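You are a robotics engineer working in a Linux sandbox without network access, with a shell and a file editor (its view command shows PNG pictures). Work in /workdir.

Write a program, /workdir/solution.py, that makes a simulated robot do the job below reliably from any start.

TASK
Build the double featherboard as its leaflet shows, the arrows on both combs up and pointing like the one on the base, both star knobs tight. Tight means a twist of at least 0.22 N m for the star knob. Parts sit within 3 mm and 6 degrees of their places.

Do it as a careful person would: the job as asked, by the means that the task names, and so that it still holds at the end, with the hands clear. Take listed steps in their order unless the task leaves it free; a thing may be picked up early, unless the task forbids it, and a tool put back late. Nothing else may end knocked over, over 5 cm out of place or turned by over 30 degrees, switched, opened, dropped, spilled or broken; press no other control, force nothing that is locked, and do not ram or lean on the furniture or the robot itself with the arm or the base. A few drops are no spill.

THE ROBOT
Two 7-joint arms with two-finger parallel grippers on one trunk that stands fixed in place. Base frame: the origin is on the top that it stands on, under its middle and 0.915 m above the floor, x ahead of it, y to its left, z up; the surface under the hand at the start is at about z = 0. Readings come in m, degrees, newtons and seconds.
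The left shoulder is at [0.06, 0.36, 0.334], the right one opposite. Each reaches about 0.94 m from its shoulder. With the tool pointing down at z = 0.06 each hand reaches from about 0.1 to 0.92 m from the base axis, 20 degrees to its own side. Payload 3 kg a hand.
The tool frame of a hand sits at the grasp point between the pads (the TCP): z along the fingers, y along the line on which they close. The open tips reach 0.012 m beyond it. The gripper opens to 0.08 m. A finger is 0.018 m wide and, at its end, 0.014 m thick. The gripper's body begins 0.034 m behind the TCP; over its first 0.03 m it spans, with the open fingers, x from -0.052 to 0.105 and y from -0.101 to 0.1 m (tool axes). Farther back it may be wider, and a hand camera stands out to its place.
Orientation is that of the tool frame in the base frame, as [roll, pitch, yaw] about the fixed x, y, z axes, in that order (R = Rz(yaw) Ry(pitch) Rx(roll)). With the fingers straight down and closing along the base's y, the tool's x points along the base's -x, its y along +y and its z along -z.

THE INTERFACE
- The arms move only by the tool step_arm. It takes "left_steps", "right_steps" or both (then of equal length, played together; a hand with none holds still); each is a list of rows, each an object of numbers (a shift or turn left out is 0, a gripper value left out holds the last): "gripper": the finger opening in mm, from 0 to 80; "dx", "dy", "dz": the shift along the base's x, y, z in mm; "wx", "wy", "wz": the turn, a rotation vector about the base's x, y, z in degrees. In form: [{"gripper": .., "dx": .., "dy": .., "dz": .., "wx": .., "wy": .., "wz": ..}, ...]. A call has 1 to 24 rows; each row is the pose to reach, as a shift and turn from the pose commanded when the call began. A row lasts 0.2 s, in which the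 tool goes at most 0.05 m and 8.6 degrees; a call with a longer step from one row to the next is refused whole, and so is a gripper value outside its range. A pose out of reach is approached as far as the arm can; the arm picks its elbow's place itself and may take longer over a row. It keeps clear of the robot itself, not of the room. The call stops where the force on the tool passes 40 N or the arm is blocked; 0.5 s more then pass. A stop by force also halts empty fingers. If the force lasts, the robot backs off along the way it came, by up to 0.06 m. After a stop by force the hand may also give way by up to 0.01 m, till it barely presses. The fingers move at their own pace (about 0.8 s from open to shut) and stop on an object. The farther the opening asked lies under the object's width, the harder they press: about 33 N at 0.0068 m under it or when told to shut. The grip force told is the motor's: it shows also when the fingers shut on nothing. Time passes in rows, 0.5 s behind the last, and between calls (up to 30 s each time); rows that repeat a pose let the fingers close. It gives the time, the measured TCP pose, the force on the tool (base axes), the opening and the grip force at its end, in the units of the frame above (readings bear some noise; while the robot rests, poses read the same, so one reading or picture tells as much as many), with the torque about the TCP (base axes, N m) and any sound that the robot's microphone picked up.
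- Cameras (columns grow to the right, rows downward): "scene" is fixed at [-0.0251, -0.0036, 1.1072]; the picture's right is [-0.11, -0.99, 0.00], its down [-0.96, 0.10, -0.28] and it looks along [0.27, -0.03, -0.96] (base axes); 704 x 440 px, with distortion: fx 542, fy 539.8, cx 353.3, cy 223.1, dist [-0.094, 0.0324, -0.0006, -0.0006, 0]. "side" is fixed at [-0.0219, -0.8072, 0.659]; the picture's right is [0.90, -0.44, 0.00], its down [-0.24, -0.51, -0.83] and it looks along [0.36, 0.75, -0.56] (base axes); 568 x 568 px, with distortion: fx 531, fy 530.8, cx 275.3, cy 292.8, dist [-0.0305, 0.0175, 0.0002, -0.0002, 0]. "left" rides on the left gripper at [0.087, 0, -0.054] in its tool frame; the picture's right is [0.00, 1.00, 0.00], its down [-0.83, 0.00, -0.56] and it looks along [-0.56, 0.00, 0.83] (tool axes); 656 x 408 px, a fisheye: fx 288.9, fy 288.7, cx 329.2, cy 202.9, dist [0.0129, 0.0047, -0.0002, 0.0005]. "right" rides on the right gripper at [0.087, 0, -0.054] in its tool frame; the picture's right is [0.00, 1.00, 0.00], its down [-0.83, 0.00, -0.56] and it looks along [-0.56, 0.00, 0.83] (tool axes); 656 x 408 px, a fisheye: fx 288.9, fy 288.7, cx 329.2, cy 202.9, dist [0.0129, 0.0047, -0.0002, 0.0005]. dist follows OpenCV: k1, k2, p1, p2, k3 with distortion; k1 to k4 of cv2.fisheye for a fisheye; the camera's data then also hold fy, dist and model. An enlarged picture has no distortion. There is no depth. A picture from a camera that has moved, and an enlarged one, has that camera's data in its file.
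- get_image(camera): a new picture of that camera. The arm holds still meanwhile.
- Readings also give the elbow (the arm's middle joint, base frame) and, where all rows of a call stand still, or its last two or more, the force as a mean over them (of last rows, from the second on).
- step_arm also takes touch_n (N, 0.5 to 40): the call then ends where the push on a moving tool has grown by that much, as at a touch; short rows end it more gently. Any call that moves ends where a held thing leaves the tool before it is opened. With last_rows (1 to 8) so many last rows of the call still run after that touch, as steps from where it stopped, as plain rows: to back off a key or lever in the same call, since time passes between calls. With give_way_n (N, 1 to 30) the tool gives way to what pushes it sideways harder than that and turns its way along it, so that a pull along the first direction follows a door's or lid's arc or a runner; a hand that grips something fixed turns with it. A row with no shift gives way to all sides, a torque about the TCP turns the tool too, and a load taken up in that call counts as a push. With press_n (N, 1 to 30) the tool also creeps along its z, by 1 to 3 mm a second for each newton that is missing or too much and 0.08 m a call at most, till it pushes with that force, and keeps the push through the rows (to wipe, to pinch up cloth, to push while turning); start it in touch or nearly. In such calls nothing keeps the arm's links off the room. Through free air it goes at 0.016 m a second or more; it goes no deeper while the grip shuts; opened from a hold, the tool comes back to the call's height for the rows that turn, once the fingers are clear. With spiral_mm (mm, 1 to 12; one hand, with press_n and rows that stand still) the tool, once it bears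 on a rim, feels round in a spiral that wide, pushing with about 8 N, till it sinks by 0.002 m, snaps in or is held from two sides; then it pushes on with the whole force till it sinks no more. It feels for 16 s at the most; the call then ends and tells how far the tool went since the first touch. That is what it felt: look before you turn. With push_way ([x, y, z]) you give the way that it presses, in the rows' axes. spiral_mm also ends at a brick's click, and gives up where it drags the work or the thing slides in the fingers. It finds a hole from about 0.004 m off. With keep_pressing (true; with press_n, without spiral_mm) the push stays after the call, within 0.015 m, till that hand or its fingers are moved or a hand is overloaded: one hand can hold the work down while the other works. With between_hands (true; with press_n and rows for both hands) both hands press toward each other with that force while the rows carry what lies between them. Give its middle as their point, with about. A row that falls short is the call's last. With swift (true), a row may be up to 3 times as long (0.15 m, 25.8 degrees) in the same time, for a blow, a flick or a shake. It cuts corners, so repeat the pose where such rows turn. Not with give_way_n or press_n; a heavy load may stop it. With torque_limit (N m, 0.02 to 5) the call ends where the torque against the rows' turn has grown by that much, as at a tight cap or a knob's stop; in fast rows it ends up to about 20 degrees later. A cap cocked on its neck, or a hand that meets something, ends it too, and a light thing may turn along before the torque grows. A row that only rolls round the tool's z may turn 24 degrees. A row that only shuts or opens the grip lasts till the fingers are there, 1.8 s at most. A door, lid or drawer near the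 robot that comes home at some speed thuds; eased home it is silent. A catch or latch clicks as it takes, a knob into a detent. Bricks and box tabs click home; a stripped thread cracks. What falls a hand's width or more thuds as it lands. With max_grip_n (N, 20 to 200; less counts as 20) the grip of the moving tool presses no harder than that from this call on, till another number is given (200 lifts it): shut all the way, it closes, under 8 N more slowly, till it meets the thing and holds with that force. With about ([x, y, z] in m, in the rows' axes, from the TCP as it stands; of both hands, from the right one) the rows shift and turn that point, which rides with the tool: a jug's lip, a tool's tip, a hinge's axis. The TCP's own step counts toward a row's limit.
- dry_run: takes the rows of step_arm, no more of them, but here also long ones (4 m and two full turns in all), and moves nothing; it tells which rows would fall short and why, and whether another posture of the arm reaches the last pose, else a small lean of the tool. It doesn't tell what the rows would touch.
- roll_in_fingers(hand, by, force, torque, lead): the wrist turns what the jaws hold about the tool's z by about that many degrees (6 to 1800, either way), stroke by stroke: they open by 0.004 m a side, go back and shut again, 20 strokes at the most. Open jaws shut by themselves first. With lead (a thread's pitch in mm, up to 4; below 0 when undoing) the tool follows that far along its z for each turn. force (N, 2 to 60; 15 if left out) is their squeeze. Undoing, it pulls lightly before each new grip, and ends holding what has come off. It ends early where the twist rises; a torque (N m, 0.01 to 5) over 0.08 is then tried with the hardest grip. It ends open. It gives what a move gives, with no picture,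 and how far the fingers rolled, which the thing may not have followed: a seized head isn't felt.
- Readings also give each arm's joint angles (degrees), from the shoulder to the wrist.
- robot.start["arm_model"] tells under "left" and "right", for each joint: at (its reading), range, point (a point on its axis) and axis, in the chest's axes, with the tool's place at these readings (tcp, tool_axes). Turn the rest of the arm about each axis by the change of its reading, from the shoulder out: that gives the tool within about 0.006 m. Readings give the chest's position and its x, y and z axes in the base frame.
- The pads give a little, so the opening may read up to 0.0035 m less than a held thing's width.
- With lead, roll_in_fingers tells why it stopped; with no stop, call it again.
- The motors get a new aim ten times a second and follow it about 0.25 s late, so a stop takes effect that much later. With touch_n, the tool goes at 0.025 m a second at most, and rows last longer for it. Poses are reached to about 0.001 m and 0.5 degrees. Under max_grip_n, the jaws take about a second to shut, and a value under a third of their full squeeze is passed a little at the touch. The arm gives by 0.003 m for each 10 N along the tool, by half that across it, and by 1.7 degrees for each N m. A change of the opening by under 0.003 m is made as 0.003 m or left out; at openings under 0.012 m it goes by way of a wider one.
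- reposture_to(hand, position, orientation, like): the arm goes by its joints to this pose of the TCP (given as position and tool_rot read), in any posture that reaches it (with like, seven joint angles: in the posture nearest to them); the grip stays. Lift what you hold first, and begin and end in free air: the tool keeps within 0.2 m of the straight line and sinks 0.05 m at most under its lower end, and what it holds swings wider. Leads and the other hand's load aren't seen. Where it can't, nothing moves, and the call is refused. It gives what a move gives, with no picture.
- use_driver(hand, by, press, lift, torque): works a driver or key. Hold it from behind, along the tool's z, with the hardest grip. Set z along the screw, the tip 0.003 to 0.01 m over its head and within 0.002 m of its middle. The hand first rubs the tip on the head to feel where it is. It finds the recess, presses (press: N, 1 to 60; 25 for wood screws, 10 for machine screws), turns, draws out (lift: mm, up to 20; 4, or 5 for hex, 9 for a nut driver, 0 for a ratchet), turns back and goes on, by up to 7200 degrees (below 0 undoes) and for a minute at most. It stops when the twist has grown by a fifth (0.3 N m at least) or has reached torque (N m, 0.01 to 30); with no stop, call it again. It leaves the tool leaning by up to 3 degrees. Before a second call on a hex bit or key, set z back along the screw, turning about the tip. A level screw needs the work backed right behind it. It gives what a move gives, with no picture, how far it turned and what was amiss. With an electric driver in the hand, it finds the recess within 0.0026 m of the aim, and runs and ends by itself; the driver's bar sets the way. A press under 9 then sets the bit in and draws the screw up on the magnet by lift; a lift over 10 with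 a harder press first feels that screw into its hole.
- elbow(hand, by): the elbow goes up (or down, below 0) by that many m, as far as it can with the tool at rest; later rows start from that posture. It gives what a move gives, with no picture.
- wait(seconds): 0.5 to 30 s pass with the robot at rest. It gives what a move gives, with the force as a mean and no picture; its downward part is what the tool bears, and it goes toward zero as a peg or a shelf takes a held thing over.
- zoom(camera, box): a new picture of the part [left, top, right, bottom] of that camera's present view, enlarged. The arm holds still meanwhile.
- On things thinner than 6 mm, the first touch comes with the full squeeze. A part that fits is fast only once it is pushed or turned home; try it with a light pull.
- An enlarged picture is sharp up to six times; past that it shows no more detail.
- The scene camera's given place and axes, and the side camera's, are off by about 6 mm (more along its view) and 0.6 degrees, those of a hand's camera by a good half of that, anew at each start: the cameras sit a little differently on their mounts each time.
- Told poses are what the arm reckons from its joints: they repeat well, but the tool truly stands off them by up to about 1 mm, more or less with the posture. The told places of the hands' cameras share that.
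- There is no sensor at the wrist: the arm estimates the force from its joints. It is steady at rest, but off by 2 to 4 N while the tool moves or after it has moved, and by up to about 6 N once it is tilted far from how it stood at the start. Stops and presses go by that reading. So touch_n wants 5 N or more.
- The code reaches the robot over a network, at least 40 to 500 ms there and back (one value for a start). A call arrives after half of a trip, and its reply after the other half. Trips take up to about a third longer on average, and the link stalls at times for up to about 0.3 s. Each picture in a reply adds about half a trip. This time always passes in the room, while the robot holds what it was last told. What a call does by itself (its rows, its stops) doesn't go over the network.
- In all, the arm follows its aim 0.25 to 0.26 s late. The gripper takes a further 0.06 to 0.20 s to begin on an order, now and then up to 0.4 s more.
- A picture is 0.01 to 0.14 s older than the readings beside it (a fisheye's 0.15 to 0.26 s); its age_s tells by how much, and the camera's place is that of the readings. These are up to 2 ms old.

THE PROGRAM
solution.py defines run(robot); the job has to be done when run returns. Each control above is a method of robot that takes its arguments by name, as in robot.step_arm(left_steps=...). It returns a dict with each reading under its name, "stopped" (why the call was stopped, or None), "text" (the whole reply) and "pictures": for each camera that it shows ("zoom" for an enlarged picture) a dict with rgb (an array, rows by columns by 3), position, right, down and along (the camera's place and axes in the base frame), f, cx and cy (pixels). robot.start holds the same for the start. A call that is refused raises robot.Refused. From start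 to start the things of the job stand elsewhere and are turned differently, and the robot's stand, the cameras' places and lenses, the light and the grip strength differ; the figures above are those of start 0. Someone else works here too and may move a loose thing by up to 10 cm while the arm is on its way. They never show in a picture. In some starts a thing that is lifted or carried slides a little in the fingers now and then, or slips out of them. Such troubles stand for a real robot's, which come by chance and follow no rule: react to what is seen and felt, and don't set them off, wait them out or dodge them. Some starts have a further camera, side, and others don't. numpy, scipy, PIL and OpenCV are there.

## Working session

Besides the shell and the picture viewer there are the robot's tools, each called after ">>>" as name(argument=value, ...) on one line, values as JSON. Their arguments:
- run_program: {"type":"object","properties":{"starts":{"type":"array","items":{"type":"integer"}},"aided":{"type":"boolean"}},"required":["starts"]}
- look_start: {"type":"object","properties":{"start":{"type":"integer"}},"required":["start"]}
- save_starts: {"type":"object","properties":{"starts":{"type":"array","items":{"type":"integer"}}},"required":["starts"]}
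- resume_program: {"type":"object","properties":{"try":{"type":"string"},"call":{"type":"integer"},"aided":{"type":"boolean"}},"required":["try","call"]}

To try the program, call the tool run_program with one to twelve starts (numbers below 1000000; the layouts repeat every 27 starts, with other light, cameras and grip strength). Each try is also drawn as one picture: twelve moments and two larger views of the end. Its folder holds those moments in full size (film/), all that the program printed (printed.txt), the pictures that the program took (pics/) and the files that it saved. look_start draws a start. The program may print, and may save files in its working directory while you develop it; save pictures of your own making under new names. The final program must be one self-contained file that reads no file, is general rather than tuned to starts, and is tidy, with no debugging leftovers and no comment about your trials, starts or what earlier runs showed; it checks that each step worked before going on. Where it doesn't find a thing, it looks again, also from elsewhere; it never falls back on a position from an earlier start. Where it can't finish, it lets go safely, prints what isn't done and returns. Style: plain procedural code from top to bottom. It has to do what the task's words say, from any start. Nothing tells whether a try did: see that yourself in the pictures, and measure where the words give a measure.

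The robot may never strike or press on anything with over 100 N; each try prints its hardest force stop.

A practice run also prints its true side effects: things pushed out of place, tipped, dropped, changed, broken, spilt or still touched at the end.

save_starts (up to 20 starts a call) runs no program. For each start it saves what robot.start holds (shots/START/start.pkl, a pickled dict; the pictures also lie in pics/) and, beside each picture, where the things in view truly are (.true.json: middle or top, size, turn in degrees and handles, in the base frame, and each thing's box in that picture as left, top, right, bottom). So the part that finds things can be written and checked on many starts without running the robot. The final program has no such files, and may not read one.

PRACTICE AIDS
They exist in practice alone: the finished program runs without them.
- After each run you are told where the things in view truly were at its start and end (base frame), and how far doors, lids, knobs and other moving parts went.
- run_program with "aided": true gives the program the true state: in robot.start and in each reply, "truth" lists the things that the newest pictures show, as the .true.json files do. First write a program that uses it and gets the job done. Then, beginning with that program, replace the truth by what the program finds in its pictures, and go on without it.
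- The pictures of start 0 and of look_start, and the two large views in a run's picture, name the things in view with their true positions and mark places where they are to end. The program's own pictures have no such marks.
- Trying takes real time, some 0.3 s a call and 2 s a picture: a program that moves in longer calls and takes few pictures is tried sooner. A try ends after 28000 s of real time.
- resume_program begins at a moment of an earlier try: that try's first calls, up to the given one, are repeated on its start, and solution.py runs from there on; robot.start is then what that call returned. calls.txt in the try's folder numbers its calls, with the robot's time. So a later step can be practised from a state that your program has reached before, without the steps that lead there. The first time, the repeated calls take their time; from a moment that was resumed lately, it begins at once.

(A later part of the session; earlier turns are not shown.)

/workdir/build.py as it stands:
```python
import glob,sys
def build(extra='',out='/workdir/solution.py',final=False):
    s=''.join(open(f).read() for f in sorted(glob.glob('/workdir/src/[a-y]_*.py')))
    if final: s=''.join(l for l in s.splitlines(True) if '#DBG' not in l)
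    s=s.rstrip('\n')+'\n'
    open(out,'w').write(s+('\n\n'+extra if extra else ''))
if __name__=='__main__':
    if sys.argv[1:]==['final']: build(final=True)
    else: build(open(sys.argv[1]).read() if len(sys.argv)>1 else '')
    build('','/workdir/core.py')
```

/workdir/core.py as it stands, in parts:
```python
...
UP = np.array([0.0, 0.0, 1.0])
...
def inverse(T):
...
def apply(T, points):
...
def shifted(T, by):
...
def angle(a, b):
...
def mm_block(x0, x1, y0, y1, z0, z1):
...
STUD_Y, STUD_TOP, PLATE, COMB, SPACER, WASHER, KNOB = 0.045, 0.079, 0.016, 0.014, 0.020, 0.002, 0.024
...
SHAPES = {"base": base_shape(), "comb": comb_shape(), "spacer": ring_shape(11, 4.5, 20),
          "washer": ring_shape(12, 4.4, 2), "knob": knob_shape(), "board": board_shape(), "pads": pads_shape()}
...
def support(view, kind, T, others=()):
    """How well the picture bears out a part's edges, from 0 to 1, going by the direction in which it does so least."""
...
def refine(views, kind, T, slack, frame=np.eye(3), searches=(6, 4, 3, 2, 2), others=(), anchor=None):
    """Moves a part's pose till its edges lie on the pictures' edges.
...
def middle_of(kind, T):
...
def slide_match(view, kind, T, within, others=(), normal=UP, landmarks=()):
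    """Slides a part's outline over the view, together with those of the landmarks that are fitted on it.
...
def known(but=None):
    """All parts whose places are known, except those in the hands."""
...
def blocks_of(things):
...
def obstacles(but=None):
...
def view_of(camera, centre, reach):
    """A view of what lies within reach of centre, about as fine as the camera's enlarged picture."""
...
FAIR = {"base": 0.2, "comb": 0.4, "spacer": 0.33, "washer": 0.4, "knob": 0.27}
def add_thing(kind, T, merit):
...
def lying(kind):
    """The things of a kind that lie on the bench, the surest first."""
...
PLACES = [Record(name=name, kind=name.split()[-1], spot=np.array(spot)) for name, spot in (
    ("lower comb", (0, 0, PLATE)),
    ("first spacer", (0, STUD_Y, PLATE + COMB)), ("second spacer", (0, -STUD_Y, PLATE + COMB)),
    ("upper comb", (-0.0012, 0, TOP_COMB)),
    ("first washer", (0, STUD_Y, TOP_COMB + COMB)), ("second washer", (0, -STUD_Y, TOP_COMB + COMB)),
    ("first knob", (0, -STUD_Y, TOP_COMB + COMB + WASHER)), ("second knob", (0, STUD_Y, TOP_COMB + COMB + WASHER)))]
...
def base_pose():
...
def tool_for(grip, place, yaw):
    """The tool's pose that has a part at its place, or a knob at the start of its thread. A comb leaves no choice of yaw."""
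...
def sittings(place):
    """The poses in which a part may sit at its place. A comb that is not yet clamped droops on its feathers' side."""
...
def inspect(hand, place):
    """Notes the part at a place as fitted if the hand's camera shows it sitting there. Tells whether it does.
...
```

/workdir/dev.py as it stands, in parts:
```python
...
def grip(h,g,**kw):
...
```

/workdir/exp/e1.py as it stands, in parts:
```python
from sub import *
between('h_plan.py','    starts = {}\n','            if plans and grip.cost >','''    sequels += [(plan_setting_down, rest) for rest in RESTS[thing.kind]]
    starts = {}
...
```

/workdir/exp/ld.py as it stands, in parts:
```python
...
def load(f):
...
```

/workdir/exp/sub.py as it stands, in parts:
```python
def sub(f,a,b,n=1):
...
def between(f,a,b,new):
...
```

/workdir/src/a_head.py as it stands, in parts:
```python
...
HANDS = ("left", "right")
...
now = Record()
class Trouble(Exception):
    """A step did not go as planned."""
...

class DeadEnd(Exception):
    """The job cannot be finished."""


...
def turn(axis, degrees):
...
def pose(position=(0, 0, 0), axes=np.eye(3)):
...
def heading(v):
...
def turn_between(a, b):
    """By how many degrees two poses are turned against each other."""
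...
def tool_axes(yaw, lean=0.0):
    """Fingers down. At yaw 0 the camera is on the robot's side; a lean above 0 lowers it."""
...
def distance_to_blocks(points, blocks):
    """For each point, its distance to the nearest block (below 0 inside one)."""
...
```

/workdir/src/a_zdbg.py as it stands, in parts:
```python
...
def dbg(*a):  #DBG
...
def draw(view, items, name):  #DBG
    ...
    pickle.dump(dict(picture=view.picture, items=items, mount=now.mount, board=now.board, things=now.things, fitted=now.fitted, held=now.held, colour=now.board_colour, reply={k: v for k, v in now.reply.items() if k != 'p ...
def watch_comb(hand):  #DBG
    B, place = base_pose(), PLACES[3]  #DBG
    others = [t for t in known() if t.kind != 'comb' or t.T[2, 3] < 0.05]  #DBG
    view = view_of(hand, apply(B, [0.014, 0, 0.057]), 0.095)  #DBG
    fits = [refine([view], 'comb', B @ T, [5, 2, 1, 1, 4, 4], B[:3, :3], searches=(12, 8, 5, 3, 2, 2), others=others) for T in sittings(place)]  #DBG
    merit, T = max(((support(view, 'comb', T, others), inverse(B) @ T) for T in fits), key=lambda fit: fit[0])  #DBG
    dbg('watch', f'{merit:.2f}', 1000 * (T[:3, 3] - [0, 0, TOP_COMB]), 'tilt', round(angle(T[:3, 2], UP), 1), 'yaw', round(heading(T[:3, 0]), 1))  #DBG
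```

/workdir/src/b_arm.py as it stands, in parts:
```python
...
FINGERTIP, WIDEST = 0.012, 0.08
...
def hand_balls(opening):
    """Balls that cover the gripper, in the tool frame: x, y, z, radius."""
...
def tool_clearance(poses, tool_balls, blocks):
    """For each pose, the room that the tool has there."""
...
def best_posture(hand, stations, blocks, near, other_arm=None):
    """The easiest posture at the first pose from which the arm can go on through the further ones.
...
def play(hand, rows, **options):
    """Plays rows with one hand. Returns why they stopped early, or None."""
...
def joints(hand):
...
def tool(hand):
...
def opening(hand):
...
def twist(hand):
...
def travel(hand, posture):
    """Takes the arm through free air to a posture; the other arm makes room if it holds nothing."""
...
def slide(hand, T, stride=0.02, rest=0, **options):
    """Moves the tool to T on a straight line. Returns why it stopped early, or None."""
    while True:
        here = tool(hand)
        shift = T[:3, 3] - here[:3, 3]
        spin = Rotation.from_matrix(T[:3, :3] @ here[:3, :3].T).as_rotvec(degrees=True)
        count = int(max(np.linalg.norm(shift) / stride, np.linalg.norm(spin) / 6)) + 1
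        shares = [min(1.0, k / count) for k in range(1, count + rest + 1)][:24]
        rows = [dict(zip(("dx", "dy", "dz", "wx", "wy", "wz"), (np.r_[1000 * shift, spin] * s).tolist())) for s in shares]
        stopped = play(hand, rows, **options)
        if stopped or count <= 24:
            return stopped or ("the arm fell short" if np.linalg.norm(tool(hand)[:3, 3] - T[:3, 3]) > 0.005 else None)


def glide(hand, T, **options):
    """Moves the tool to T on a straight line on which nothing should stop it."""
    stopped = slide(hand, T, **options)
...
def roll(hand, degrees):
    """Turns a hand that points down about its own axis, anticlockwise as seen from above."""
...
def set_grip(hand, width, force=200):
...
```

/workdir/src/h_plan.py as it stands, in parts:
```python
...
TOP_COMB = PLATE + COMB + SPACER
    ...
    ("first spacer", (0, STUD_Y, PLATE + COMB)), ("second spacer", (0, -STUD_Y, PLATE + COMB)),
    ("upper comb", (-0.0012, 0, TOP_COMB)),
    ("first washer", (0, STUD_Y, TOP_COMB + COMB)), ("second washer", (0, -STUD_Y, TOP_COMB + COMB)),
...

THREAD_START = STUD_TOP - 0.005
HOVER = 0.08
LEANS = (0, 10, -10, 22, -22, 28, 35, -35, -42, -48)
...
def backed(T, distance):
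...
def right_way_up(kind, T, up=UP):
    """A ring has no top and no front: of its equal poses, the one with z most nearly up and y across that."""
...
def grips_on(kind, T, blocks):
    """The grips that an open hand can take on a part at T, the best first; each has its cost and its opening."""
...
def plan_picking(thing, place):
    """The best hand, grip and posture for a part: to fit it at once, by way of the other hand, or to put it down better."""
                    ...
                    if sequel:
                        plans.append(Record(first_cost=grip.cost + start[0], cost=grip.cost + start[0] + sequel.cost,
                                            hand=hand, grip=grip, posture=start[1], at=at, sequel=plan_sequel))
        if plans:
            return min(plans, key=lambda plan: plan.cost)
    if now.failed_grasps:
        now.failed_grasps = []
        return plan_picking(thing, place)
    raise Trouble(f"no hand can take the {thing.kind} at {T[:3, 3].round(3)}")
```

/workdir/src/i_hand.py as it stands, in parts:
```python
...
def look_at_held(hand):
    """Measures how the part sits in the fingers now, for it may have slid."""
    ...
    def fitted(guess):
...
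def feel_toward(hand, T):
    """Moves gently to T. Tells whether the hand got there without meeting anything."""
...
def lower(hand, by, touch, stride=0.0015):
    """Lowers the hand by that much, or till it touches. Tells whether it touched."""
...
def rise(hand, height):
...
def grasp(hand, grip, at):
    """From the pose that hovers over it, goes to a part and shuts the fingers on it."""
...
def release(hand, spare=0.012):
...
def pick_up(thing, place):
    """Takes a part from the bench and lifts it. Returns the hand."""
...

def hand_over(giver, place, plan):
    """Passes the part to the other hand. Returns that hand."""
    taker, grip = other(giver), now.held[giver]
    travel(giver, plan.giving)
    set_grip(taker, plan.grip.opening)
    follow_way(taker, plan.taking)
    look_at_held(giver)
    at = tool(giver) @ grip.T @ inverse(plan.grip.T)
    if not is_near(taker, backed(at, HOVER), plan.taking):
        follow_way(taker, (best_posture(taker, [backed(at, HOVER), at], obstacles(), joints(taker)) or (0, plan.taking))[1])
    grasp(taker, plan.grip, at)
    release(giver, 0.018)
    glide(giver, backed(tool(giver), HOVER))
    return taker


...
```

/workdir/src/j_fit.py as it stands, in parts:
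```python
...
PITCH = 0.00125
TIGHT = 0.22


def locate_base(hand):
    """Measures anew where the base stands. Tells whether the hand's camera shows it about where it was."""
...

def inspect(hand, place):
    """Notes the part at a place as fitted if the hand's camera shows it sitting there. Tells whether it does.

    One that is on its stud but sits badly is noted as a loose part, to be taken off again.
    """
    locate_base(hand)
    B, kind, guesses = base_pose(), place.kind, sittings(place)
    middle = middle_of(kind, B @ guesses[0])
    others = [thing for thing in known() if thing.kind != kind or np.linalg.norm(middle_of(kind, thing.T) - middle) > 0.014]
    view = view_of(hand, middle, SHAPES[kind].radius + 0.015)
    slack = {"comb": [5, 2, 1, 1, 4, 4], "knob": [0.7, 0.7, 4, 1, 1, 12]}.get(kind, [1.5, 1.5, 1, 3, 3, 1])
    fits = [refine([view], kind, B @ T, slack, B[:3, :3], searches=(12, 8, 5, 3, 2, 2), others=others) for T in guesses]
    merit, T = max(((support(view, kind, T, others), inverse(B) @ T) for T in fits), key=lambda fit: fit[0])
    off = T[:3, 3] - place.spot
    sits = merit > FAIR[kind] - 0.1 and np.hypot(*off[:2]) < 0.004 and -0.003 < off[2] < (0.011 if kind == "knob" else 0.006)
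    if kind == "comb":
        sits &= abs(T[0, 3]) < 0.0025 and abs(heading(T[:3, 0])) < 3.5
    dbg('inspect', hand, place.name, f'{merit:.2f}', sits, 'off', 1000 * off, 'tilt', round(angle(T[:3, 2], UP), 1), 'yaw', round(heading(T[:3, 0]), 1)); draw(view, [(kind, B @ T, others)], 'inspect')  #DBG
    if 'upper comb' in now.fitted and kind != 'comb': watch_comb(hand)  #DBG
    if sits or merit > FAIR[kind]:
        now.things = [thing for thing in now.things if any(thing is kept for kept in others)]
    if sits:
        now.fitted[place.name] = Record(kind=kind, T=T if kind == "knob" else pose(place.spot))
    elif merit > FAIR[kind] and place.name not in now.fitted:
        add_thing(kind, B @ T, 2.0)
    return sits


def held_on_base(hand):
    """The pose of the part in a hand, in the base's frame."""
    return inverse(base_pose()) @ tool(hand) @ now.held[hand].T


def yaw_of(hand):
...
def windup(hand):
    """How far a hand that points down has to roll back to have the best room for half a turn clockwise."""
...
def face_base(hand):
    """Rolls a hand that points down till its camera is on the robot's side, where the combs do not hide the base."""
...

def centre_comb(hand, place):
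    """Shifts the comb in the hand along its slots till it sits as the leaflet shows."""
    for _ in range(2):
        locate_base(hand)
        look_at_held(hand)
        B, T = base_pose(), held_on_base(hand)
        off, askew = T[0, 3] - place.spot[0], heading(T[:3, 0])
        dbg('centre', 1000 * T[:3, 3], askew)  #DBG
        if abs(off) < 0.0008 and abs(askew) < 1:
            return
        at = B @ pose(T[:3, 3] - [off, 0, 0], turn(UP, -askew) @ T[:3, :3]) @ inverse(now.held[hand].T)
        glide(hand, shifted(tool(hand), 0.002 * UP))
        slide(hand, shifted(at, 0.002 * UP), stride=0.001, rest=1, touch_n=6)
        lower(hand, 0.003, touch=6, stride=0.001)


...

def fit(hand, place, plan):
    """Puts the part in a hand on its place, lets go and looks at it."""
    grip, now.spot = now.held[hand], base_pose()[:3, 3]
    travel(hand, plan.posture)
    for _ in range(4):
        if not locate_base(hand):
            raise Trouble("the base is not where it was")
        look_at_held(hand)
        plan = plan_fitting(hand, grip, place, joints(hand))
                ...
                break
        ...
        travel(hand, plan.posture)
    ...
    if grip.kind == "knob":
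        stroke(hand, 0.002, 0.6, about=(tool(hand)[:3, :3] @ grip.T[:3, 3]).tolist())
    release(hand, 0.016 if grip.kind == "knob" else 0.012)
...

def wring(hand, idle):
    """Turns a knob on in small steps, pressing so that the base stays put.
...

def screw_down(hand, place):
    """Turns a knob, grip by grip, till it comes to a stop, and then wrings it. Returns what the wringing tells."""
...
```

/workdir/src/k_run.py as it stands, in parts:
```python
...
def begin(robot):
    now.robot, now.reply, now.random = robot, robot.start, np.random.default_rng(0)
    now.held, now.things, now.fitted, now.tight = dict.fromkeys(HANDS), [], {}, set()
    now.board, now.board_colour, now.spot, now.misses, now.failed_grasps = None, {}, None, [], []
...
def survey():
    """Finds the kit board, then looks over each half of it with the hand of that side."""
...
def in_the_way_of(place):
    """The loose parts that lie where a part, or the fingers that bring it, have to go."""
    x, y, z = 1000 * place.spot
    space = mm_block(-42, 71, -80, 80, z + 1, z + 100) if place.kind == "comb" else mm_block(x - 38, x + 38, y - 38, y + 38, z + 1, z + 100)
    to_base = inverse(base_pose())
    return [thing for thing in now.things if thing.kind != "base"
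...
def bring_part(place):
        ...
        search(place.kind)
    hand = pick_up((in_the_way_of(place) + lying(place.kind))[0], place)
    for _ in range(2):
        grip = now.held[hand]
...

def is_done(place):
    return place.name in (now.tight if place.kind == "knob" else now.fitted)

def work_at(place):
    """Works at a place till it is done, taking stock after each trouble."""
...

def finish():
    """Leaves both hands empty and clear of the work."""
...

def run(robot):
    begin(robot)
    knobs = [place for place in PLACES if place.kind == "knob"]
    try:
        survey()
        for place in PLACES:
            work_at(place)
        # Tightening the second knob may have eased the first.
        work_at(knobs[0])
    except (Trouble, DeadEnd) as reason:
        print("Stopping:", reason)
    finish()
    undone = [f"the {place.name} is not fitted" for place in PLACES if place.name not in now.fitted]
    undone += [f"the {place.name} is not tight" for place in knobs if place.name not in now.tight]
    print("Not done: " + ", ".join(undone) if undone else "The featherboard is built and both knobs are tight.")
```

```bash
cd /workdir; cat runs/02[2-9]*/printed.txt | grep ' inspect ' | awk '{k=$5; r[k" "$7]=r[k" "$7]" "$6} END{for(k in r) print k":"r[k]}' | cut -c1-600; grep -h 'inspect.*washer' runs/02[3-9]*/printed.txt | cut -c1-140
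```

```text
washer False: 0.11 0.09 0.10 0.11 0.10 0.10 0.10 0.10 0.10 0.10 0.09 0.11 0.10 0.10 0.29 0.23 0.04 0.04 0.10 0.10 0.10 0.09 0.12
spacer False: 0.11 0.09 0.09
knob True: 0.56 0.55 0.53 0.56 0.60 0.59 0.60 0.56 0.60 0.58 0.63 0.64 0.58 0.64 0.64 0.56 0.53 0.57 0.59 0.58 0.58 0.57 0.57 0.55 0.58 0.62 0.60 0.62 0.62 0.63 0.63 0.57 0.65 0.65 0.69 0.63 0.51 0.52 0.47 0.52 0.55 0.56 0.54 0.54 0.59 0.55
spacer True: 0.65 0.73 0.73 0.65 0.68 0.64 0.73 0.71 0.68 0.73 0.70 0.66 0.66 0.58 0.64 0.63
washer True: 0.35 0.73 0.31 0.45 0.36 0.73 0.44 0.79 0.62 0.74 0.48 0.75
comb False: 0.07 0.08 0.08 0.10 0.07 0.08 0.10 0.10 0.08 0.09 0.08 0.09 0.08 0.08
comb True: 0.73 0.71 0.78 0.73 0.80 0.71 0.69 0.64 0.76 0.69 0.82 0.72 0.76 0.77 0.68
[239] inspect left first washer 0.31 True off [1.4 0.1 1.1] tilt 7.0 yaw -0.0
[269] inspect right second washer 0.45 True off [1.1 0.5 0.4] tilt 6.8 yaw -0.0
[322] inspect left first washer 0.36 True off [ 1.2 -0.1  1. ] tilt 6.9 yaw -0.0
[353] inspect left second washer 0.73 True off [1.2 0.3 0.8] tilt 10.5 yaw -0.0
[379] inspect left first washer 0.44 True off [-0.0688  0.4293  0.4149] tilt 3.0 yaw -0.0
[409] inspect right second washer 0.79 True off [-0.1094  0.2915 -0.1138] tilt 0.1 yaw 0.0
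[349] inspect left first washer 0.62 True off [1.7 0.1 1.8] tilt 14.0 yaw -0.0
[384] inspect right second washer 0.74 True off [1.1 0.3 1.2] tilt 8.9 yaw 0.0
[284] inspect left first washer 0.48 True off [0.2094 0.2409 0.4872] tilt 1.8 yaw 0.0
[314] inspect left second washer 0.75 True off [-0.0769 -0.254  -0.1678] tilt 0.4 yaw 0.0
```

```bash
cd /workdir; ls runs/02[3-9]*/*inspect.jpg | grep -E '_(239|269|322|353|379|409|349|284)_' ; python3 mont.py 4 330 $(ls runs/02[3-9]*/*inspect.jpg | grep -E '_(239|269|322|353|379|409|349|284)_' | head -8)
```

```text
runs/023_start56/v033_239_inspect.jpg
runs/023_start56/v038_269_inspect.jpg
runs/024_start57/v034_322_inspect.jpg
runs/024_start57/v039_353_inspect.jpg
runs/024_start60/v040_379_inspect.jpg
runs/024_start60/v045_409_inspect.jpg
runs/029_start58/v037_349_inspect.jpg
runs/029_start79/v030_284_inspect.jpg
```

View /workdir/viz/a.png

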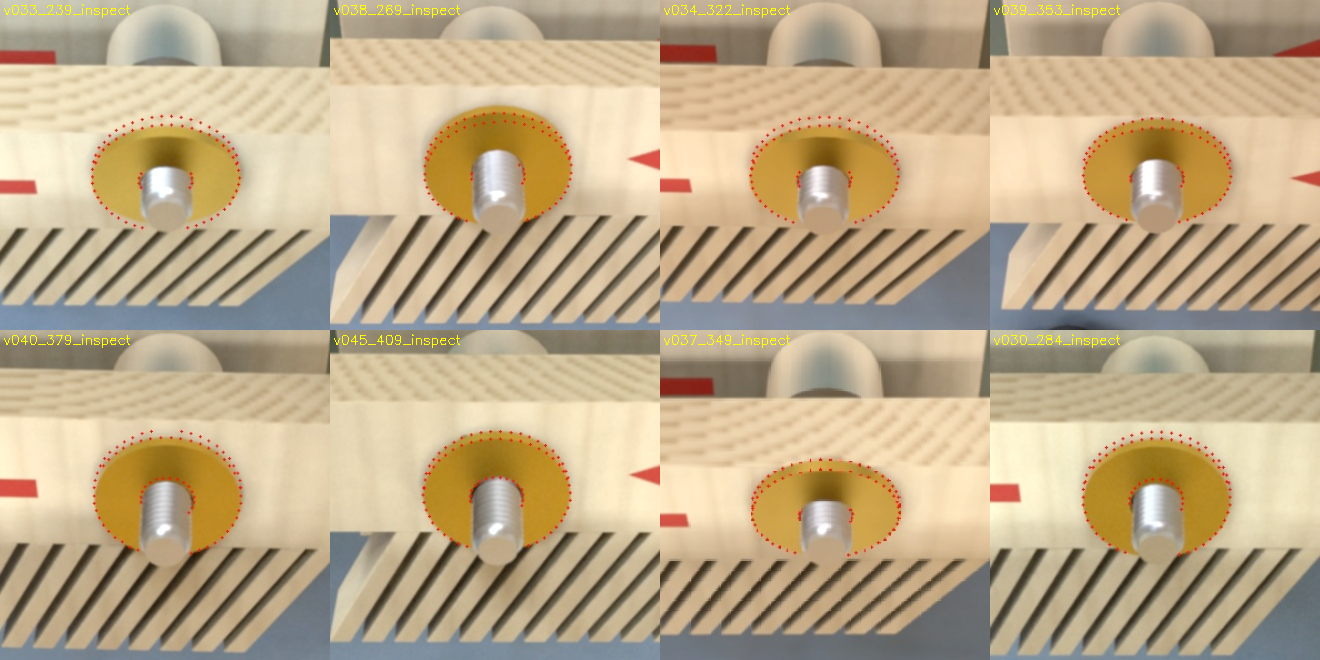

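```bash
cd /workdir/exp; export OMP_NUM_THREADS=1 OPENBLAS_NUM_THREADS=1; cat > w1.py <<'EOF'
from ld import *
import time
for f in sorted(glob.glob('/workdir/runs/02[2-9]*/*inspect.pkl')):
    d=pickle.load(open(f,'rb'))
    kind,T0,others=d['items'][0]
    if kind!='washer': continue
    d=load(f); view=d['view']; kind,T0,others=d['items'][0]
    B=base_pose(); place=min([p for p in PLACES if p.kind==kind],key=lambda p:np.linalg.norm(apply(B,p.spot)-T0[:3,3]))
    out=[]
    for variant in range(3):
        t=time.time()
        g=[B@T for T in sittings(place)]
        if variant==1: g=[slide_match(view,kind,T,0.004,others)[1] for T in g]
        if variant==2: g=[shifted(T,dx*B[:3,0]) for T in g for dx in (0,0.002)]
        fits=[refine([view],kind,T,[1.5,1.5,1,3,3,1],B[:3,:3],searches=(12,8,5,3,2,2) if variant!=1 else (5,3,2,2),others=others) for T in g]
        m,T=max(((support(view,kind,T,others),inverse(B)@T) for T in fits),key=lambda x:x[0])
        out.append(f"{m:.2f} {1000*(T[:3,3]-place.spot)} {angle(T[:3,2],UP):.0f} {time.time()-t:.1f}s")
    print(f.split('/')[-2][4:],f.split('/')[-1][:9],' | '.join(out))
EOF
python3 w1.py | cut -c1-170
```

```text
start29 v036_330_ 0.34 [1.2  0.15 1.07] 6 0.2s | 0.73 [0.05 0.26 2.89] 15 0.2s | 0.34 [1.2  0.15 1.07] 6 0.2s
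start29 v041_391_ 0.11 [0.42 0.19 0.06] 0 0.1s | 0.11 [3.98 0.11 2.6 ] 17 0.1s | 0.11 [0.42 0.19 0.06] 0 0.3s
start29 v048_478_ 0.10 [0.46 0.11 0.07] 0 0.1s | 0.12 [-2.44  0.34  1.03] 6 0.1s | 0.12 [5.97 0.52 2.47] 17 0.2s
start29 v055_566_ 0.10 [ 0.46 -0.03  0.07] 0 0.1s | 0.09 [5.64 0.51 1.97] 12 0.1s | 0.11 [5.96 0.48 2.48] 17 0.2s
start29 v062_639_ 0.11 [0.47 0.2  0.07] 0 0.1s | 0.08 [5.6  0.92 1.97] 12 0.1s | 0.12 [5.98 0.6  2.48] 17 0.2s
start29 v069_713_ 0.10 [0.3  0.09 0.06] 0 0.1s | 0.11 [4.05 0.13 2.63] 17 0.1s | 0.10 [0.3  0.09 0.06] 0 0.2s
start29 v076_797_ 0.10 [1.86 0.3  1.14] 6 0.1s | 0.12 [-2.17  0.4   1.02] 6 0.1s | 0.10 [1.86 0.3  1.14] 6 0.2s
start29 v083_884_ 0.10 [0.37 0.01 0.07] 0 0.1s | 0.10 [5.9  0.8  1.96] 12 0.1s | 0.11 [6.1 0.6 2.5] 17 0.2s
start29 v090_968_ 0.10 [0.29 0.09 0.05] 0 0.2s | 0.10 [-2.02  1.51  0.99] 6 0.1s | 0.10 [2.16 0.3  0.04] 0 0.2s
start29 v097_1048 0.10 [0.28 0.16 0.04] 0 0.1s | 0.13 [-1.79  0.4   1.02] 7 0.1s | 0.10 [6.21 0.7  2.53] 17 0.2s
start29 v102_1099 0.10 [1.94 0.37 1.16] 6 0.1s | 0.10 [-1.91  1.47  1.01] 6 0.1s | 0.11 [2.2  0.3  0.05] 0 0.2s
start29 v109_1183 0.08 [4.71 0.4  2.6 ] 18 0.1s | 0.09 [-1.69  1.4   1.  ] 6 0.1s | 0.10 [2.26 0.24 0.05] 0 0.2s
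start54 v037_306_ 0.12 [1.53 0.25 1.07] 6 0.1s | 0.12 [-0.91  0.17  2.03] 12 0.1s | 0.12 [1.53 0.25 1.07] 6 0.2s
start54 v044_362_ 0.10 [-0.3   0.26 -0.07] 0 0.1s | 0.10 [-4.33  0.36 -0.02] 0 0.1s | 0.10 [4.16 0.1  1.21] 6 0.2s
start54 v049_416_ 0.10 [-0.2  -0.1  -0.03] 0 0.1s | 0.12 [-1.56 -0.33  0.02] 0 0.1s | 0.10 [-0.2  -0.1  -0.03] 0 0.2s
start54 v054_454_ 0.29 [-0.59  0.22 -0.33] 1 0.1s | 0.70 [-2.68  0.2   1.17] 10 0.1s | 0.29 [-0.59  0.22 -0.33] 1 0.2s
start54 v056_542_ 0.22 [-2.44  0.02 -0.47] 0 0.1s | 0.57 [-3.68 -0.01  0.9 ] 7 0.1s | 0.22 [-2.44  0.02 -0.47] 0 0.2s
start54 v063_604_ 0.72 [0.79 0.13 1.66] 11 0.1s | 0.72 [0.55 0.13 2.11] 11 0.1s | 0.72 [0.79 0.13 1.66] 11 0.2s
start54 v068_675_ 0.04 [3.17 0.02 1.98] 12 0.1s | 0.04 [ 3.07  1.68 -0.  ] 0 0.1s | 0.04 [6.63 0.22 2.6 ] 17 0.2s
start54 v077_749_ 0.04 [ 0.88 -0.16  1.14] 6 0.1s | 0.04 [-0.19 -1.5   1.99] 12 0.1s | 0.04 [ 0.88 -0.16  1.14] 6 0.2s
start54 v084_987_ 0.10 [-0.28 -0.11 -0.03] 0 0.1s | 0.09 [-3.31 -0.26  0.06] 0 0.1s | 0.10 [-0.28 -0.11 -0.03] 0 0.2s
start54 v087_1056 0.10 [-0.57 -0.05 -0.11] 0 0.1s | 0.06 [-3.04 -3.85  1.08] 6 0.1s | 0.10 [-0.57 -0.05 -0.11] 0 0.2s
start54 v090_1125 0.10 [-0.47 -0.13 -0.1 ] 0 0.1s | 0.09 [-2.8  -0.4   1.06] 6 0.1s | 0.10 [-0.47 -0.13 -0.1 ] 0 0.2s
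start54 v092_1143 0.11 [-0.23 -0.23 -0.03] 0 0.1s | 0.07 [-3.47  0.95  0.02] 0 0.1s | 0.11 [-0.23 -0.23 -0.03] 0 0.1s
start54 v097_1189 0.12 [-0.16 -0.22 -0.01] 0 0.1s | 0.07 [-3.52  0.84  0.  ] 0 0.1s | 0.12 [-0.16 -0.22 -0.01] 0 0.2s
start56 v033_239_ 0.30 [1.43 0.14 1.1 ] 7 0.1s | 0.70 [0.14 0.16 3.08] 16 0.1s | 0.30 [1.43 0.14 1.1 ] 7 0.2s
start56 v038_269_ 0.45 [1.08 0.49 0.41] 7 0.1s | 0.79 [ 0.84  0.47 -0.14] 1 0.1s | 0.83 [ 0.96  0.48 -0.28] 1 0.2s
start57 v034_322_ 0.35 [ 1.24 -0.06  0.96] 7 0.1s | 0.76 [ 0.9  -0.18  2.04] 14 0.1s | 0.35 [ 1.24 -0.06  0.96] 7 0.1s
start57 v039_353_ 0.74 [1.19 0.34 0.81] 10 0.1s | 0.69 [0.46 0.34 1.68] 11 0.1s | 0.74 [1.19 0.34 0.81] 10 0.1s
start60 v040_379_ 0.44 [-0.1   0.44  0.44] 3 0.1s | 0.77 [0.9  0.42 0.02] 1 0.0s | 0.77 [ 1.03  0.41 -0.14] 1 0.1s
start60 v045_409_ 0.79 [-0.11  0.29 -0.11] 0 0.0s | 0.79 [-0.13  0.29 -0.09] 0 0.0s | 0.79 [-0.11  0.29 -0.11] 0 0.1s
start58 v037_349_ 0.61 [1.7  0.1  1.84] 14 0.1s | 0.74 [0.54 0.1  3.09] 15 0.0s | 0.61 [1.7  0.1  1.84] 14 0.1s
start58 v042_384_ 0.73 [1.09 0.32 1.24] 9 0.0s | 0.75 [0.37 0.3  2.1 ] 10 0.0s | 0.73 [1.09 0.32 1.24] 9 0.1s
start79 v030_284_ 0.48 [0.23 0.25 0.46] 2 0.1s | 0.78 [1.21 0.22 0.01] 2 0.0s | 0.78 [ 1.27  0.22 -0.06] 2 0.1s
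start79 v035_314_ 0.75 [-0.07 -0.25 -0.17] 0 0.0s | 0.75 [-0.1  -0.26 -0.14] 0 0.0s | 0.79 [ 0.22 -0.26 -0.51] 0 0.1s
```

```bash
cd /workdir/exp; cp -r ../src ../src_v1; cat > _x.py <<'EOF'
from sub import *
sub('a_head.py','''class DeadEnd(Exception):''','''class NoRoom(Trouble):
    """No hand can get its fingers round a part."""


class DeadEnd(Exception):''')
sub('b_arm.py','''        stopped = play(hand, rows, **options)
        if stopped or count <= 24:
            return stopped or ("the arm fell short" if np.linalg.norm(tool(hand)[:3, 3] - T[:3, 3]) > 0.005 else None)
''','''        stopped = play(hand, rows, **options)
        to_go = np.linalg.norm(tool(hand)[:3, 3] - T[:3, 3])
        if stopped or count <= 24 and to_go < 0.005:
            return stopped
        if to_go > max(0.005, np.linalg.norm(shift) - 0.003):
            return "the arm fell short"
''')
sub('h_plan.py','''    raise Trouble(f"no hand can take the {thing.kind} at {T[:3, 3].round(3)}")
''','''    raise NoRoom(f"no hand can take the {thing.kind} at {T[:3, 3].round(3)}")


def plan_pushing(thing, way, distance, blocks):
    """How the shut fingers of a hand best push a part that far along that way. Or None."""
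    points, middle = apply(thing.T, SHAPES[thing.kind].edges[:, :3]), middle_of(thing.kind, thing.T)
    across_way, balls, options = np.cross(UP, way), hand_balls(0.002), []
    floor = np.r_[middle[:2], points[:, 2].min() + FINGERTIP + 0.002]
    for aside in (0, 0.012, -0.012, 0.022, -0.022) if thing.kind == "comb" else (0,):
        behind = ((middle - points) @ way)[np.abs((points - middle) @ across_way - aside) < 0.017].max() + 0.023
        for yaw, lean in itertools.product((0, 90, 180, 270), (0, 20, -20, -35)):
            at = pose(floor + aside * across_way - behind * way, tool_axes(heading(way) + yaw, lean))
            at = shifted(at, 0.003 * (lean != 0) * UP)
            stations = [shifted(at, HOVER * UP), at, shifted(at, (distance + 0.009) * way)]
            path = [shifted(at, d * way) for d in np.arange(0, distance + 0.01, 0.008)]
            path += [shifted(T, z * UP) for T in stations[1:] for z in (0.02, 0.05, HOVER)]
            if tool_clearance(path, balls, blocks).min() > 0.001 and tool_clearance([at], balls, blocks_of([thing]))[0] > 0.002:
                options.append((4000 * abs(aside) + 2 * abs(lean), stations))
    plans = []
    for (cost, stations), hand in itertools.product(sorted(options, key=lambda option: option[0])[:6], HANDS):
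        found = best_posture(hand, stations, blocks, joints(hand))
        if found:
            plans.append(Record(cost=cost + found[0], hand=hand, posture=found[1], at=stations[1], way=way, distance=distance))
    return min(plans, key=lambda plan: plan.cost, default=None)


def plan_shoving(thing):
    """How a part that the fingers cannot get round is best pushed to where they can. Or None."""
    blocks, points = obstacles(but=thing), apply(thing.T, SHAPES[thing.kind].edges[::3, :3]) + 0.005 * UP
    for distance in (0.05, 0.08, 0.12):
        plans = []
        for bearing in range(0, 360, 30):
            way = base_pose()[:3, :3] @ turn(UP, bearing)[:, 0]
            room = [distance_to_blocks(points + d * way, blocks).min() for d in np.arange(0, distance + 0.001, 0.01)]
            plan = min(room) > min(room[0], 0.003) - 0.0015 and plan_pushing(thing, way, distance, blocks)
            grips = plan and grips_on(thing.kind, right_way_up(thing.kind, shifted(thing.T, distance * way)), blocks)
            if grips and grips[0].cost < 150:
                plan.cost += grips[0].cost
                plans.append(plan)
        if plans:
            return min(plans, key=lambda plan: plan.cost)
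    return None
''')
sub('i_hand.py','''def hand_over(giver''','''def shove(thing):
    """Pushes a part with the shut fingers to where a hand can take it."""
    plan = plan_shoving(thing)
    if plan is None:
        raise Trouble(f"the {thing.kind} can neither be taken nor pushed clear")
    dbg('shove', plan.hand, thing.kind, plan.way * plan.distance, 'lean', round(angle(plan.at[:3, 2], -UP)), 'at', plan.at[:3, 3])  #DBG
    hand = plan.hand
    travel(hand, plan.posture)
    set_grip(hand, 0)
    glide(hand, shifted(plan.at, 0.03 * UP))
    feel_toward(hand, plan.at)
    lower(hand, 0.009 * (thing.kind == "washer"), touch=6, stride=0.0005)
    slide(hand, shifted(tool(hand), (plan.distance + 0.009) * plan.way), stride=0.004, touch_n=14)
    now.spot = middle_of(thing.kind, thing.T) + plan.distance * plan.way
    slide(hand, shifted(tool(hand), 0.003 * UP - 0.005 * plan.way))
    rise(hand, plan.at[2, 3] + HOVER)


def hand_over(giver''')
sub('k_run.py','''    x, y, z = 1000 * place.spot
    space = mm_block(-42, 71, -80, 80, z + 1, z + 100) if place.kind == "comb" else mm_block(x - 38, x + 38, y - 38, y + 38, z + 1, z + 100)
''','''    x, y, z = 1000 * place.spot
    space = mm_block(-42, 71, -80, 80, -5, 200) if place.kind == "comb" else mm_block(x - 38, x + 38, y - 38, y + 38, z + 1, 200)
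''')
sub('k_run.py','''    hand = pick_up((in_the_way_of(place) + lying(place.kind))[0], place)
''','''    thing = (in_the_way_of(place) + lying(place.kind))[0]
    try:
        hand = pick_up(thing, place)
    except NoRoom as trouble:
        shove(thing)
        raise Trouble(f"{trouble}, so it was pushed")
''')
sub('h_plan.py','("upper comb", (-0.0012, 0, TOP_COMB))','("upper comb", (-0.0009, 0, TOP_COMB))')
sub('h_plan.py','''
THREAD_START =''','''UPPER_COMB, KNOBS = PLACES[3], PLACES[6:]

THREAD_START =''')
between('j_fit.py','def inspect(hand, place):','def held_on_base','''def look_at_place(hand, place):
    """The best support, and the pose on the base, for the part at a place; and all other parts that are known."""
    B, kind = base_pose(), place.kind
    guesses = [B @ T for T in sittings(place)]
    middle = middle_of(kind, guesses[0])
    others = [thing for thing in known() if thing.kind != kind or np.linalg.norm(middle_of(kind, thing.T) - middle) > 0.014]
    view = view_of(hand, middle, SHAPES[kind].radius + 0.015)
    guesses += [slide_match(view, kind, T, 0.004, others)[1] for T in guesses if kind == "washer"]
    slack = {"comb": [5, 2, 1, 1, 4, 4], "knob": [0.7, 0.7, 4, 1, 1, 12]}.get(kind, [1.5, 1.5, 1, 3, 3, 1])
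    fits = [refine([view], kind, T, slack, B[:3, :3], searches=(12, 8, 5, 3, 2, 2), others=others) for T in guesses]
    merit, T = max(((support(view, kind, T, others), T) for T in fits), key=lambda fit: fit[0])
    draw(view, [(kind, T, others)], 'inspect')  #DBG
    return merit, inverse(B) @ T, others


def inspect(hand, place):
    """Notes the part at a place as fitted if the hand's camera shows it sitting there. Tells whether it does.

    One that is on its stud but sits badly is noted as a loose part, to be taken off again.
    """
    locate_base(hand)
    kind, (merit, T, others) = place.kind, look_at_place(hand, place)
    off = T[:3, 3] - place.spot
    sits = merit > FAIR[kind] - 0.1 and np.hypot(*off[:2]) < 0.004 and -0.003 < off[2] < (0.011 if kind == "knob" else 0.006)
    if kind == "comb":
        sits &= abs(T[0, 3]) < 0.0025 and abs(heading(T[:3, 0])) < 3.5
    dbg('inspect', hand, place.name, f'{merit:.2f}', sits, 'off', 1000 * off, 'tilt', round(angle(T[:3, 2], UP), 1), 'yaw', round(heading(T[:3, 0]), 1))  #DBG
    if sits or merit > FAIR[kind]:
        now.things = [thing for thing in now.things if any(thing is kept for kept in others)]
    if sits:
        now.fitted[place.name] = Record(kind=kind, T=T if kind == "knob" else pose(place.spot))
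    elif merit > FAIR[kind] and place.name not in now.fitted:
        add_thing(kind, base_pose() @ T, 2.0)
    return sits


''')
between('j_fit.py','def centre_comb(hand, place):','def fit(hand','''def centre_comb(hand, place, lift):
    """Shifts the comb in the hand along its slots till it sits as the leaflet shows, lifting it that much meanwhile."""
    for _ in range(2):
        locate_base(hand)
        look_at_held(hand)
        B, T = base_pose(), held_on_base(hand)
        off, askew = T[0, 3] - place.spot[0], heading(T[:3, 0])
        dbg('centre', 1000 * T[:3, 3], askew)  #DBG
        if abs(off) < 0.0007 and abs(askew) < 1:
            return
        at = B @ pose(T[:3, 3] - [off, 0, 0], turn(UP, -askew) @ T[:3, :3]) @ inverse(now.held[hand].T)
        rise(hand, tool(hand)[2, 3] + lift)
        slide(hand, shifted(at, lift * UP), stride=0.001, rest=1, touch_n=6)
        lower(hand, 1.5 * lift, touch=6, stride=0.001)


def stroke(hand, press, degrees=180, **options):
    """Turns the knob in a hand clockwise, following its thread. Tells whether it came to a stop."""
    angles = np.r_[0, 0, np.linspace(0, degrees, 23)[1:]]
    rows = [{"wz": -float(a), "dz": -1000 * (press + PITCH * float(a) / 360)} for a in angles]
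    return bool(play(hand, rows, **options))


''')
sub('j_fit.py','        centre_comb(hand, place)\n','        centre_comb(hand, place, lift=0.002)\n')
sub('j_fit.py','stroke(hand, 0.002, 0.6, about=','stroke(hand, 0.002, torque_limit=0.6, about=')
between('j_fit.py','def screw_down(hand, place):',None,'''def hover_over_knob(place):
    """Brings the best hand over a knob that is on its stud and looks at that. Returns the hand."""
    now.spot = base_pose()[:3, 3]
    above = pose(apply(base_pose(), place.spot + KNOB_HOVER * UP), tool_axes(0))
    options = [(best_posture(hand, [above, shifted(above, -0.045 * UP)], obstacles(), joints(hand)), hand) for hand in HANDS]
    options = [(found[0], hand, found[1]) for found, hand in options if found]
    if not options:
        raise Trouble(f"no hand reaches the {place.name}")
    _, hand, posture = min(options, key=lambda option: option[0])
    travel(hand, posture)
    set_grip(hand, KNOB_OPENING)
    if not inspect(hand, place):
        raise Trouble(f"the {place.name} is not seen on its stud")
    return hand


def take_knob(hand, T, back, force):
    """Rolls the hand back by about that angle and shuts it on two flats of the knob at T. Returns the idle twist."""
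    flats = heading(T[:3, 0])
    roll(hand, back + (flats - yaw_of(hand) - back + 30) % 60 - 30)
    at = pose(T[:3, 3] + 0.021 * UP, tool_axes(yaw_of(hand) + (flats - yaw_of(hand) + 30) % 60 - 30))
    if tool(hand)[2, 3] > at[2, 3] + 0.025:
        glide(hand, shifted(at, 0.02 * UP))
    if not feel_toward(hand, at):
        raise Trouble("the fingers do not get round the knob")
    idle = twist(hand)
    set_grip(hand, 0, force)
    if not 0.032 < opening(hand) < 0.042:
        raise Trouble("the fingers got no hold of the knob")
    return idle


def leave_knob(hand, place):
    set_grip(hand, KNOB_OPENING)
    rise(hand, apply(base_pose(), place.spot)[2] + KNOB_HOVER)


def screw_down(hand, place):
    """Turns a knob, grip by grip, till it comes to a stop, and then wrings it. Returns what the wringing tells."""
    T, idle, wrung = base_pose() @ now.fitted[place.name].T, [0.0], 0
    is_snug = place.name in now.tight
    while True:
        idle.append(take_knob(hand, T, windup(hand), force=20))
        start, to_go = yaw_of(hand), (inverse(base_pose()) @ T)[2, 3] - place.spot[2]
        if is_snug:
            prised, reads_high = wring(hand, np.mean(idle))
            is_snug, wrung = False, wrung + 1
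            if prised or reads_high or wrung == 2:
                return prised, reads_high
        else:
            is_snug = stroke(hand, 0.005, torque_limit=0.65 if to_go > 0.0015 else 0.35) or to_go < -0.0012
            is_snug = is_snug or (start - yaw_of(hand) + 90) % 360 < 180
            dbg('stroke', hand, round(start), round(yaw_of(hand)), 'snug', is_snug, 'to go', round(1000 * to_go, 1), 'opening', opening(hand), 'twist', twist(hand), now.reply[hand + '_force'])  #DBG
        sunk = PITCH * ((start - yaw_of(hand) + 90) % 360 - 90) / 360
        T = pose(T[:3, 3] - sunk * UP, turn(UP, yaw_of(hand)))
        set_grip(hand, KNOB_OPENING)


def tighten(place):
    """Screws a knob that sits on its stud down, and notes it as tight if it proves so.

    It does if it prises the fingers apart, or if it turns the base along while that is pressed onto the board.
    """
    hand = hover_over_knob(place)
    before = base_pose()
    try:
        prised, reads_high = screw_down(hand, place)
    finally:
        leave_knob(hand, place)
    face_base(hand)
    now.tight.discard(place.name)
    if not inspect(hand, place):
        raise Trouble(f"the {place.name} is not seen on its stud")
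    is_down = now.fitted[place.name].T[2, 3] < place.spot[2] + 0.002
    if is_down and (prised or reads_high and turn_between(before, base_pose()) > 3):
        now.tight.add(place.name)
        merit, T, _ = look_at_place(hand, UPPER_COMB)
        now.comb_off = np.linalg.norm(T[:2, 3]) if merit > FAIR["comb"] else now.comb_off
        dbg('watch', f'{merit:.2f}', 1000 * (T[:3, 3] - [0, 0, TOP_COMB]), 'tilt', round(angle(T[:3, 2], UP), 1), 'yaw', round(heading(T[:3, 0]), 1))  #DBG


def ease(place):
    """Undoes a knob by a third of a turn."""
    hand = hover_over_knob(place)
    now.tight.discard(place.name)
    try:
        take_knob(hand, base_pose() @ now.fitted[place.name].T, windup(hand) - 150, force=200)
        stroke(hand, 0.007, degrees=-120)
    finally:
        leave_knob(hand, place)
    face_base(hand)
    locate_base(hand)


def true_up():
    """Eases the knobs and centres the upper comb again, which may have crept as it was drawn down level."""
    for place in KNOBS:
        if place.name in now.fitted:
            ease(place)
    comb, hand = now.fitted.pop(UPPER_COMB.name), None
    try:
        plan = plan_picking(Record(kind="comb", T=base_pose() @ comb.T), UPPER_COMB)
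    finally:
        now.fitted[UPPER_COMB.name] = comb
    travel(plan.hand, plan.posture)
    if not locate_base(plan.hand):
        raise Trouble("the base is not where it was")
    grasp(plan.hand, plan.grip, base_pose() @ comb.T @ inverse(plan.grip.T))
    try:
        centre_comb(plan.hand, UPPER_COMB, lift=0)
    finally:
        if now.held[plan.hand]:
            release(plan.hand, 0.018)
    glide(plan.hand, backed(tool(plan.hand), HOVER))
''')
sub('j_fit.py','comb, hand = now.fitted.pop(UPPER_COMB.name), None','comb = now.fitted.pop(UPPER_COMB.name)')
sub('j_fit.py','TIGHT = 0.22\n','TIGHT = 0.22\nKNOB_OPENING, KNOB_HOVER = 0.054, 0.065\n')
between('a_zdbg.py','def watch_comb',None,'')
sub('k_run.py','now.things, now.fitted, now.tight = dict.fromkeys(HANDS), [], {}, set()','now.things, now.fitted, now.tight, now.comb_off = dict.fromkeys(HANDS), [], {}, set(), 0.0')
between('k_run.py','def run(robot):',None,'''def run(robot):
    begin(robot)
    try:
        survey()
        for place in PLACES[:-1]:
            work_at(place)
        for _ in range(3):
            if now.comb_off > 0.002:
                attempt(true_up, KNOBS[0])
                work_at(KNOBS[0])
        work_at(KNOBS[1])
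        # Tightening the second knob may have eased the first.
        work_at(KNOBS[0])
    except (Trouble, DeadEnd) as reason:
        print("Stopping:", reason)
    finish()
    undone = [f"the {place.name} is not fitted" for place in PLACES if place.name not in now.fitted]
    undone += [f"the {place.name} is not tight" for place in KNOBS if place.name not in now.tight]
    undone += ["the upper comb is not centred"] * (now.comb_off > 0.003)
    print("Not done: " + ", ".join(undone) if undone else "The featherboard is built and both knobs are tight.")
''')
between('k_run.py','def work_at(place):','def finish','''def attempt(step, place):
    """Takes a step of the work at a place. After a trouble it takes stock, till that goes well."""
    for task in [step] + [take_stock] * 5:
        try:
            return task(place)
        except Trouble as trouble:
            print(f"At the {place.name}: {trouble}")
    raise DeadEnd(f"there is no way to go on with the {place.name}")


def work_at(place):
    """Works at a place till it is done."""
    for _ in range(14):
        attempt(tighten if place.name in now.fitted else bring_part, place)
        if place.name in (now.tight if place.kind == "knob" else now.fitted):
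            return
    raise DeadEnd(f"the {place.name} kept going wrong")


''')
between('k_run.py','def is_done(place):','def attempt','')
sub('j_fit.py','''def true_up():
    """Eases the knobs and centres the upper comb again, which may have crept as it was drawn down level."""
    for place in KNOBS:
        if place.name in now.fitted:
            ease(place)
''','''def true_up(knob):
    """Eases the knob that holds the upper comb and centres that again, for it may creep as it is drawn down level."""
    ease(knob)
''')
EOF
python3 _x.py && cd .. && python3 build.py && python3 -c "import core" && sed -n '/^def attempt/,/^def finish/p' src/k_run.py
```

```text
def attempt(step, place):
    """Takes a step of the work at a place. After a trouble it takes stock, till that goes well."""
    for task in [step] + [take_stock] * 5:
        try:
            return task(place)
        except Trouble as trouble:
            print(f"At the {place.name}: {trouble}")
    raise DeadEnd(f"there is no way to go on with the {place.name}")


def work_at(place):
    """Works at a place till it is done."""
    for _ in range(14):
        attempt(tighten if place.name in now.fitted else bring_part, place)
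        if place.name in (now.tight if place.kind == "knob" else now.fitted):
            return
    raise DeadEnd(f"the {place.name} kept going wrong")


def finish():
```

```bash
cd /workdir; cat > exp/drops.py <<'EOF'
_thread = thread_on_stud
_run = run
_centre = centre_comb
def thread_on_stud(hand, place, plan):
    todo = now.drops.get(place.name)
    if todo:
        dx, dy = todo.pop(0)
        grip = now.held[hand]
        seat = tool_for(grip, place, yaw_of(hand))
        at = shifted(seat, (STUD_TOP + 0.022 - (THREAD_START if grip.kind == "knob" else place.spot[2])) * UP + [dx, dy, 0])
        glide(hand, at)
        dbg('DROP', place.name, dx, dy)
        now.spot = apply(tool(hand) @ grip.T, SHAPES[grip.kind].middle)
        release(hand, 0.016)
        raise Trouble("dropped on purpose")
    return _thread(hand, place, plan)
def centre_comb(hand, place, lift):
    if place is UPPER_COMB and lift:
        place = Record(spot=np.array([0.0017, 0, 0]))
    return _centre(hand, place, lift)
def run(robot):
    r = np.random.default_rng(int(abs(robot.start['left_position'][0] * 1e4 + robot.start['right_position'][1] * 1e5)))
    pick = lambda n, lo, hi: [(round(r.uniform(lo, hi), 3), round(r.uniform(-0.015, 0.015), 3)) for _ in range(n)]
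    now.drops = {"lower comb": pick(1, 0.025, 0.05) + pick(1, -0.02, 0.025), "upper comb": pick(1, 0.03, 0.07) + pick(1, -0.02, 0.03),
                 "second spacer": pick(1, -0.02, 0.03), "second washer": pick(1, -0.02, 0.03), "first knob": pick(1, -0.02, 0.03)}
    print(now.drops)
    _run(robot)
EOF
python3 build.py exp/drops.py
```

```text
(no output)
```

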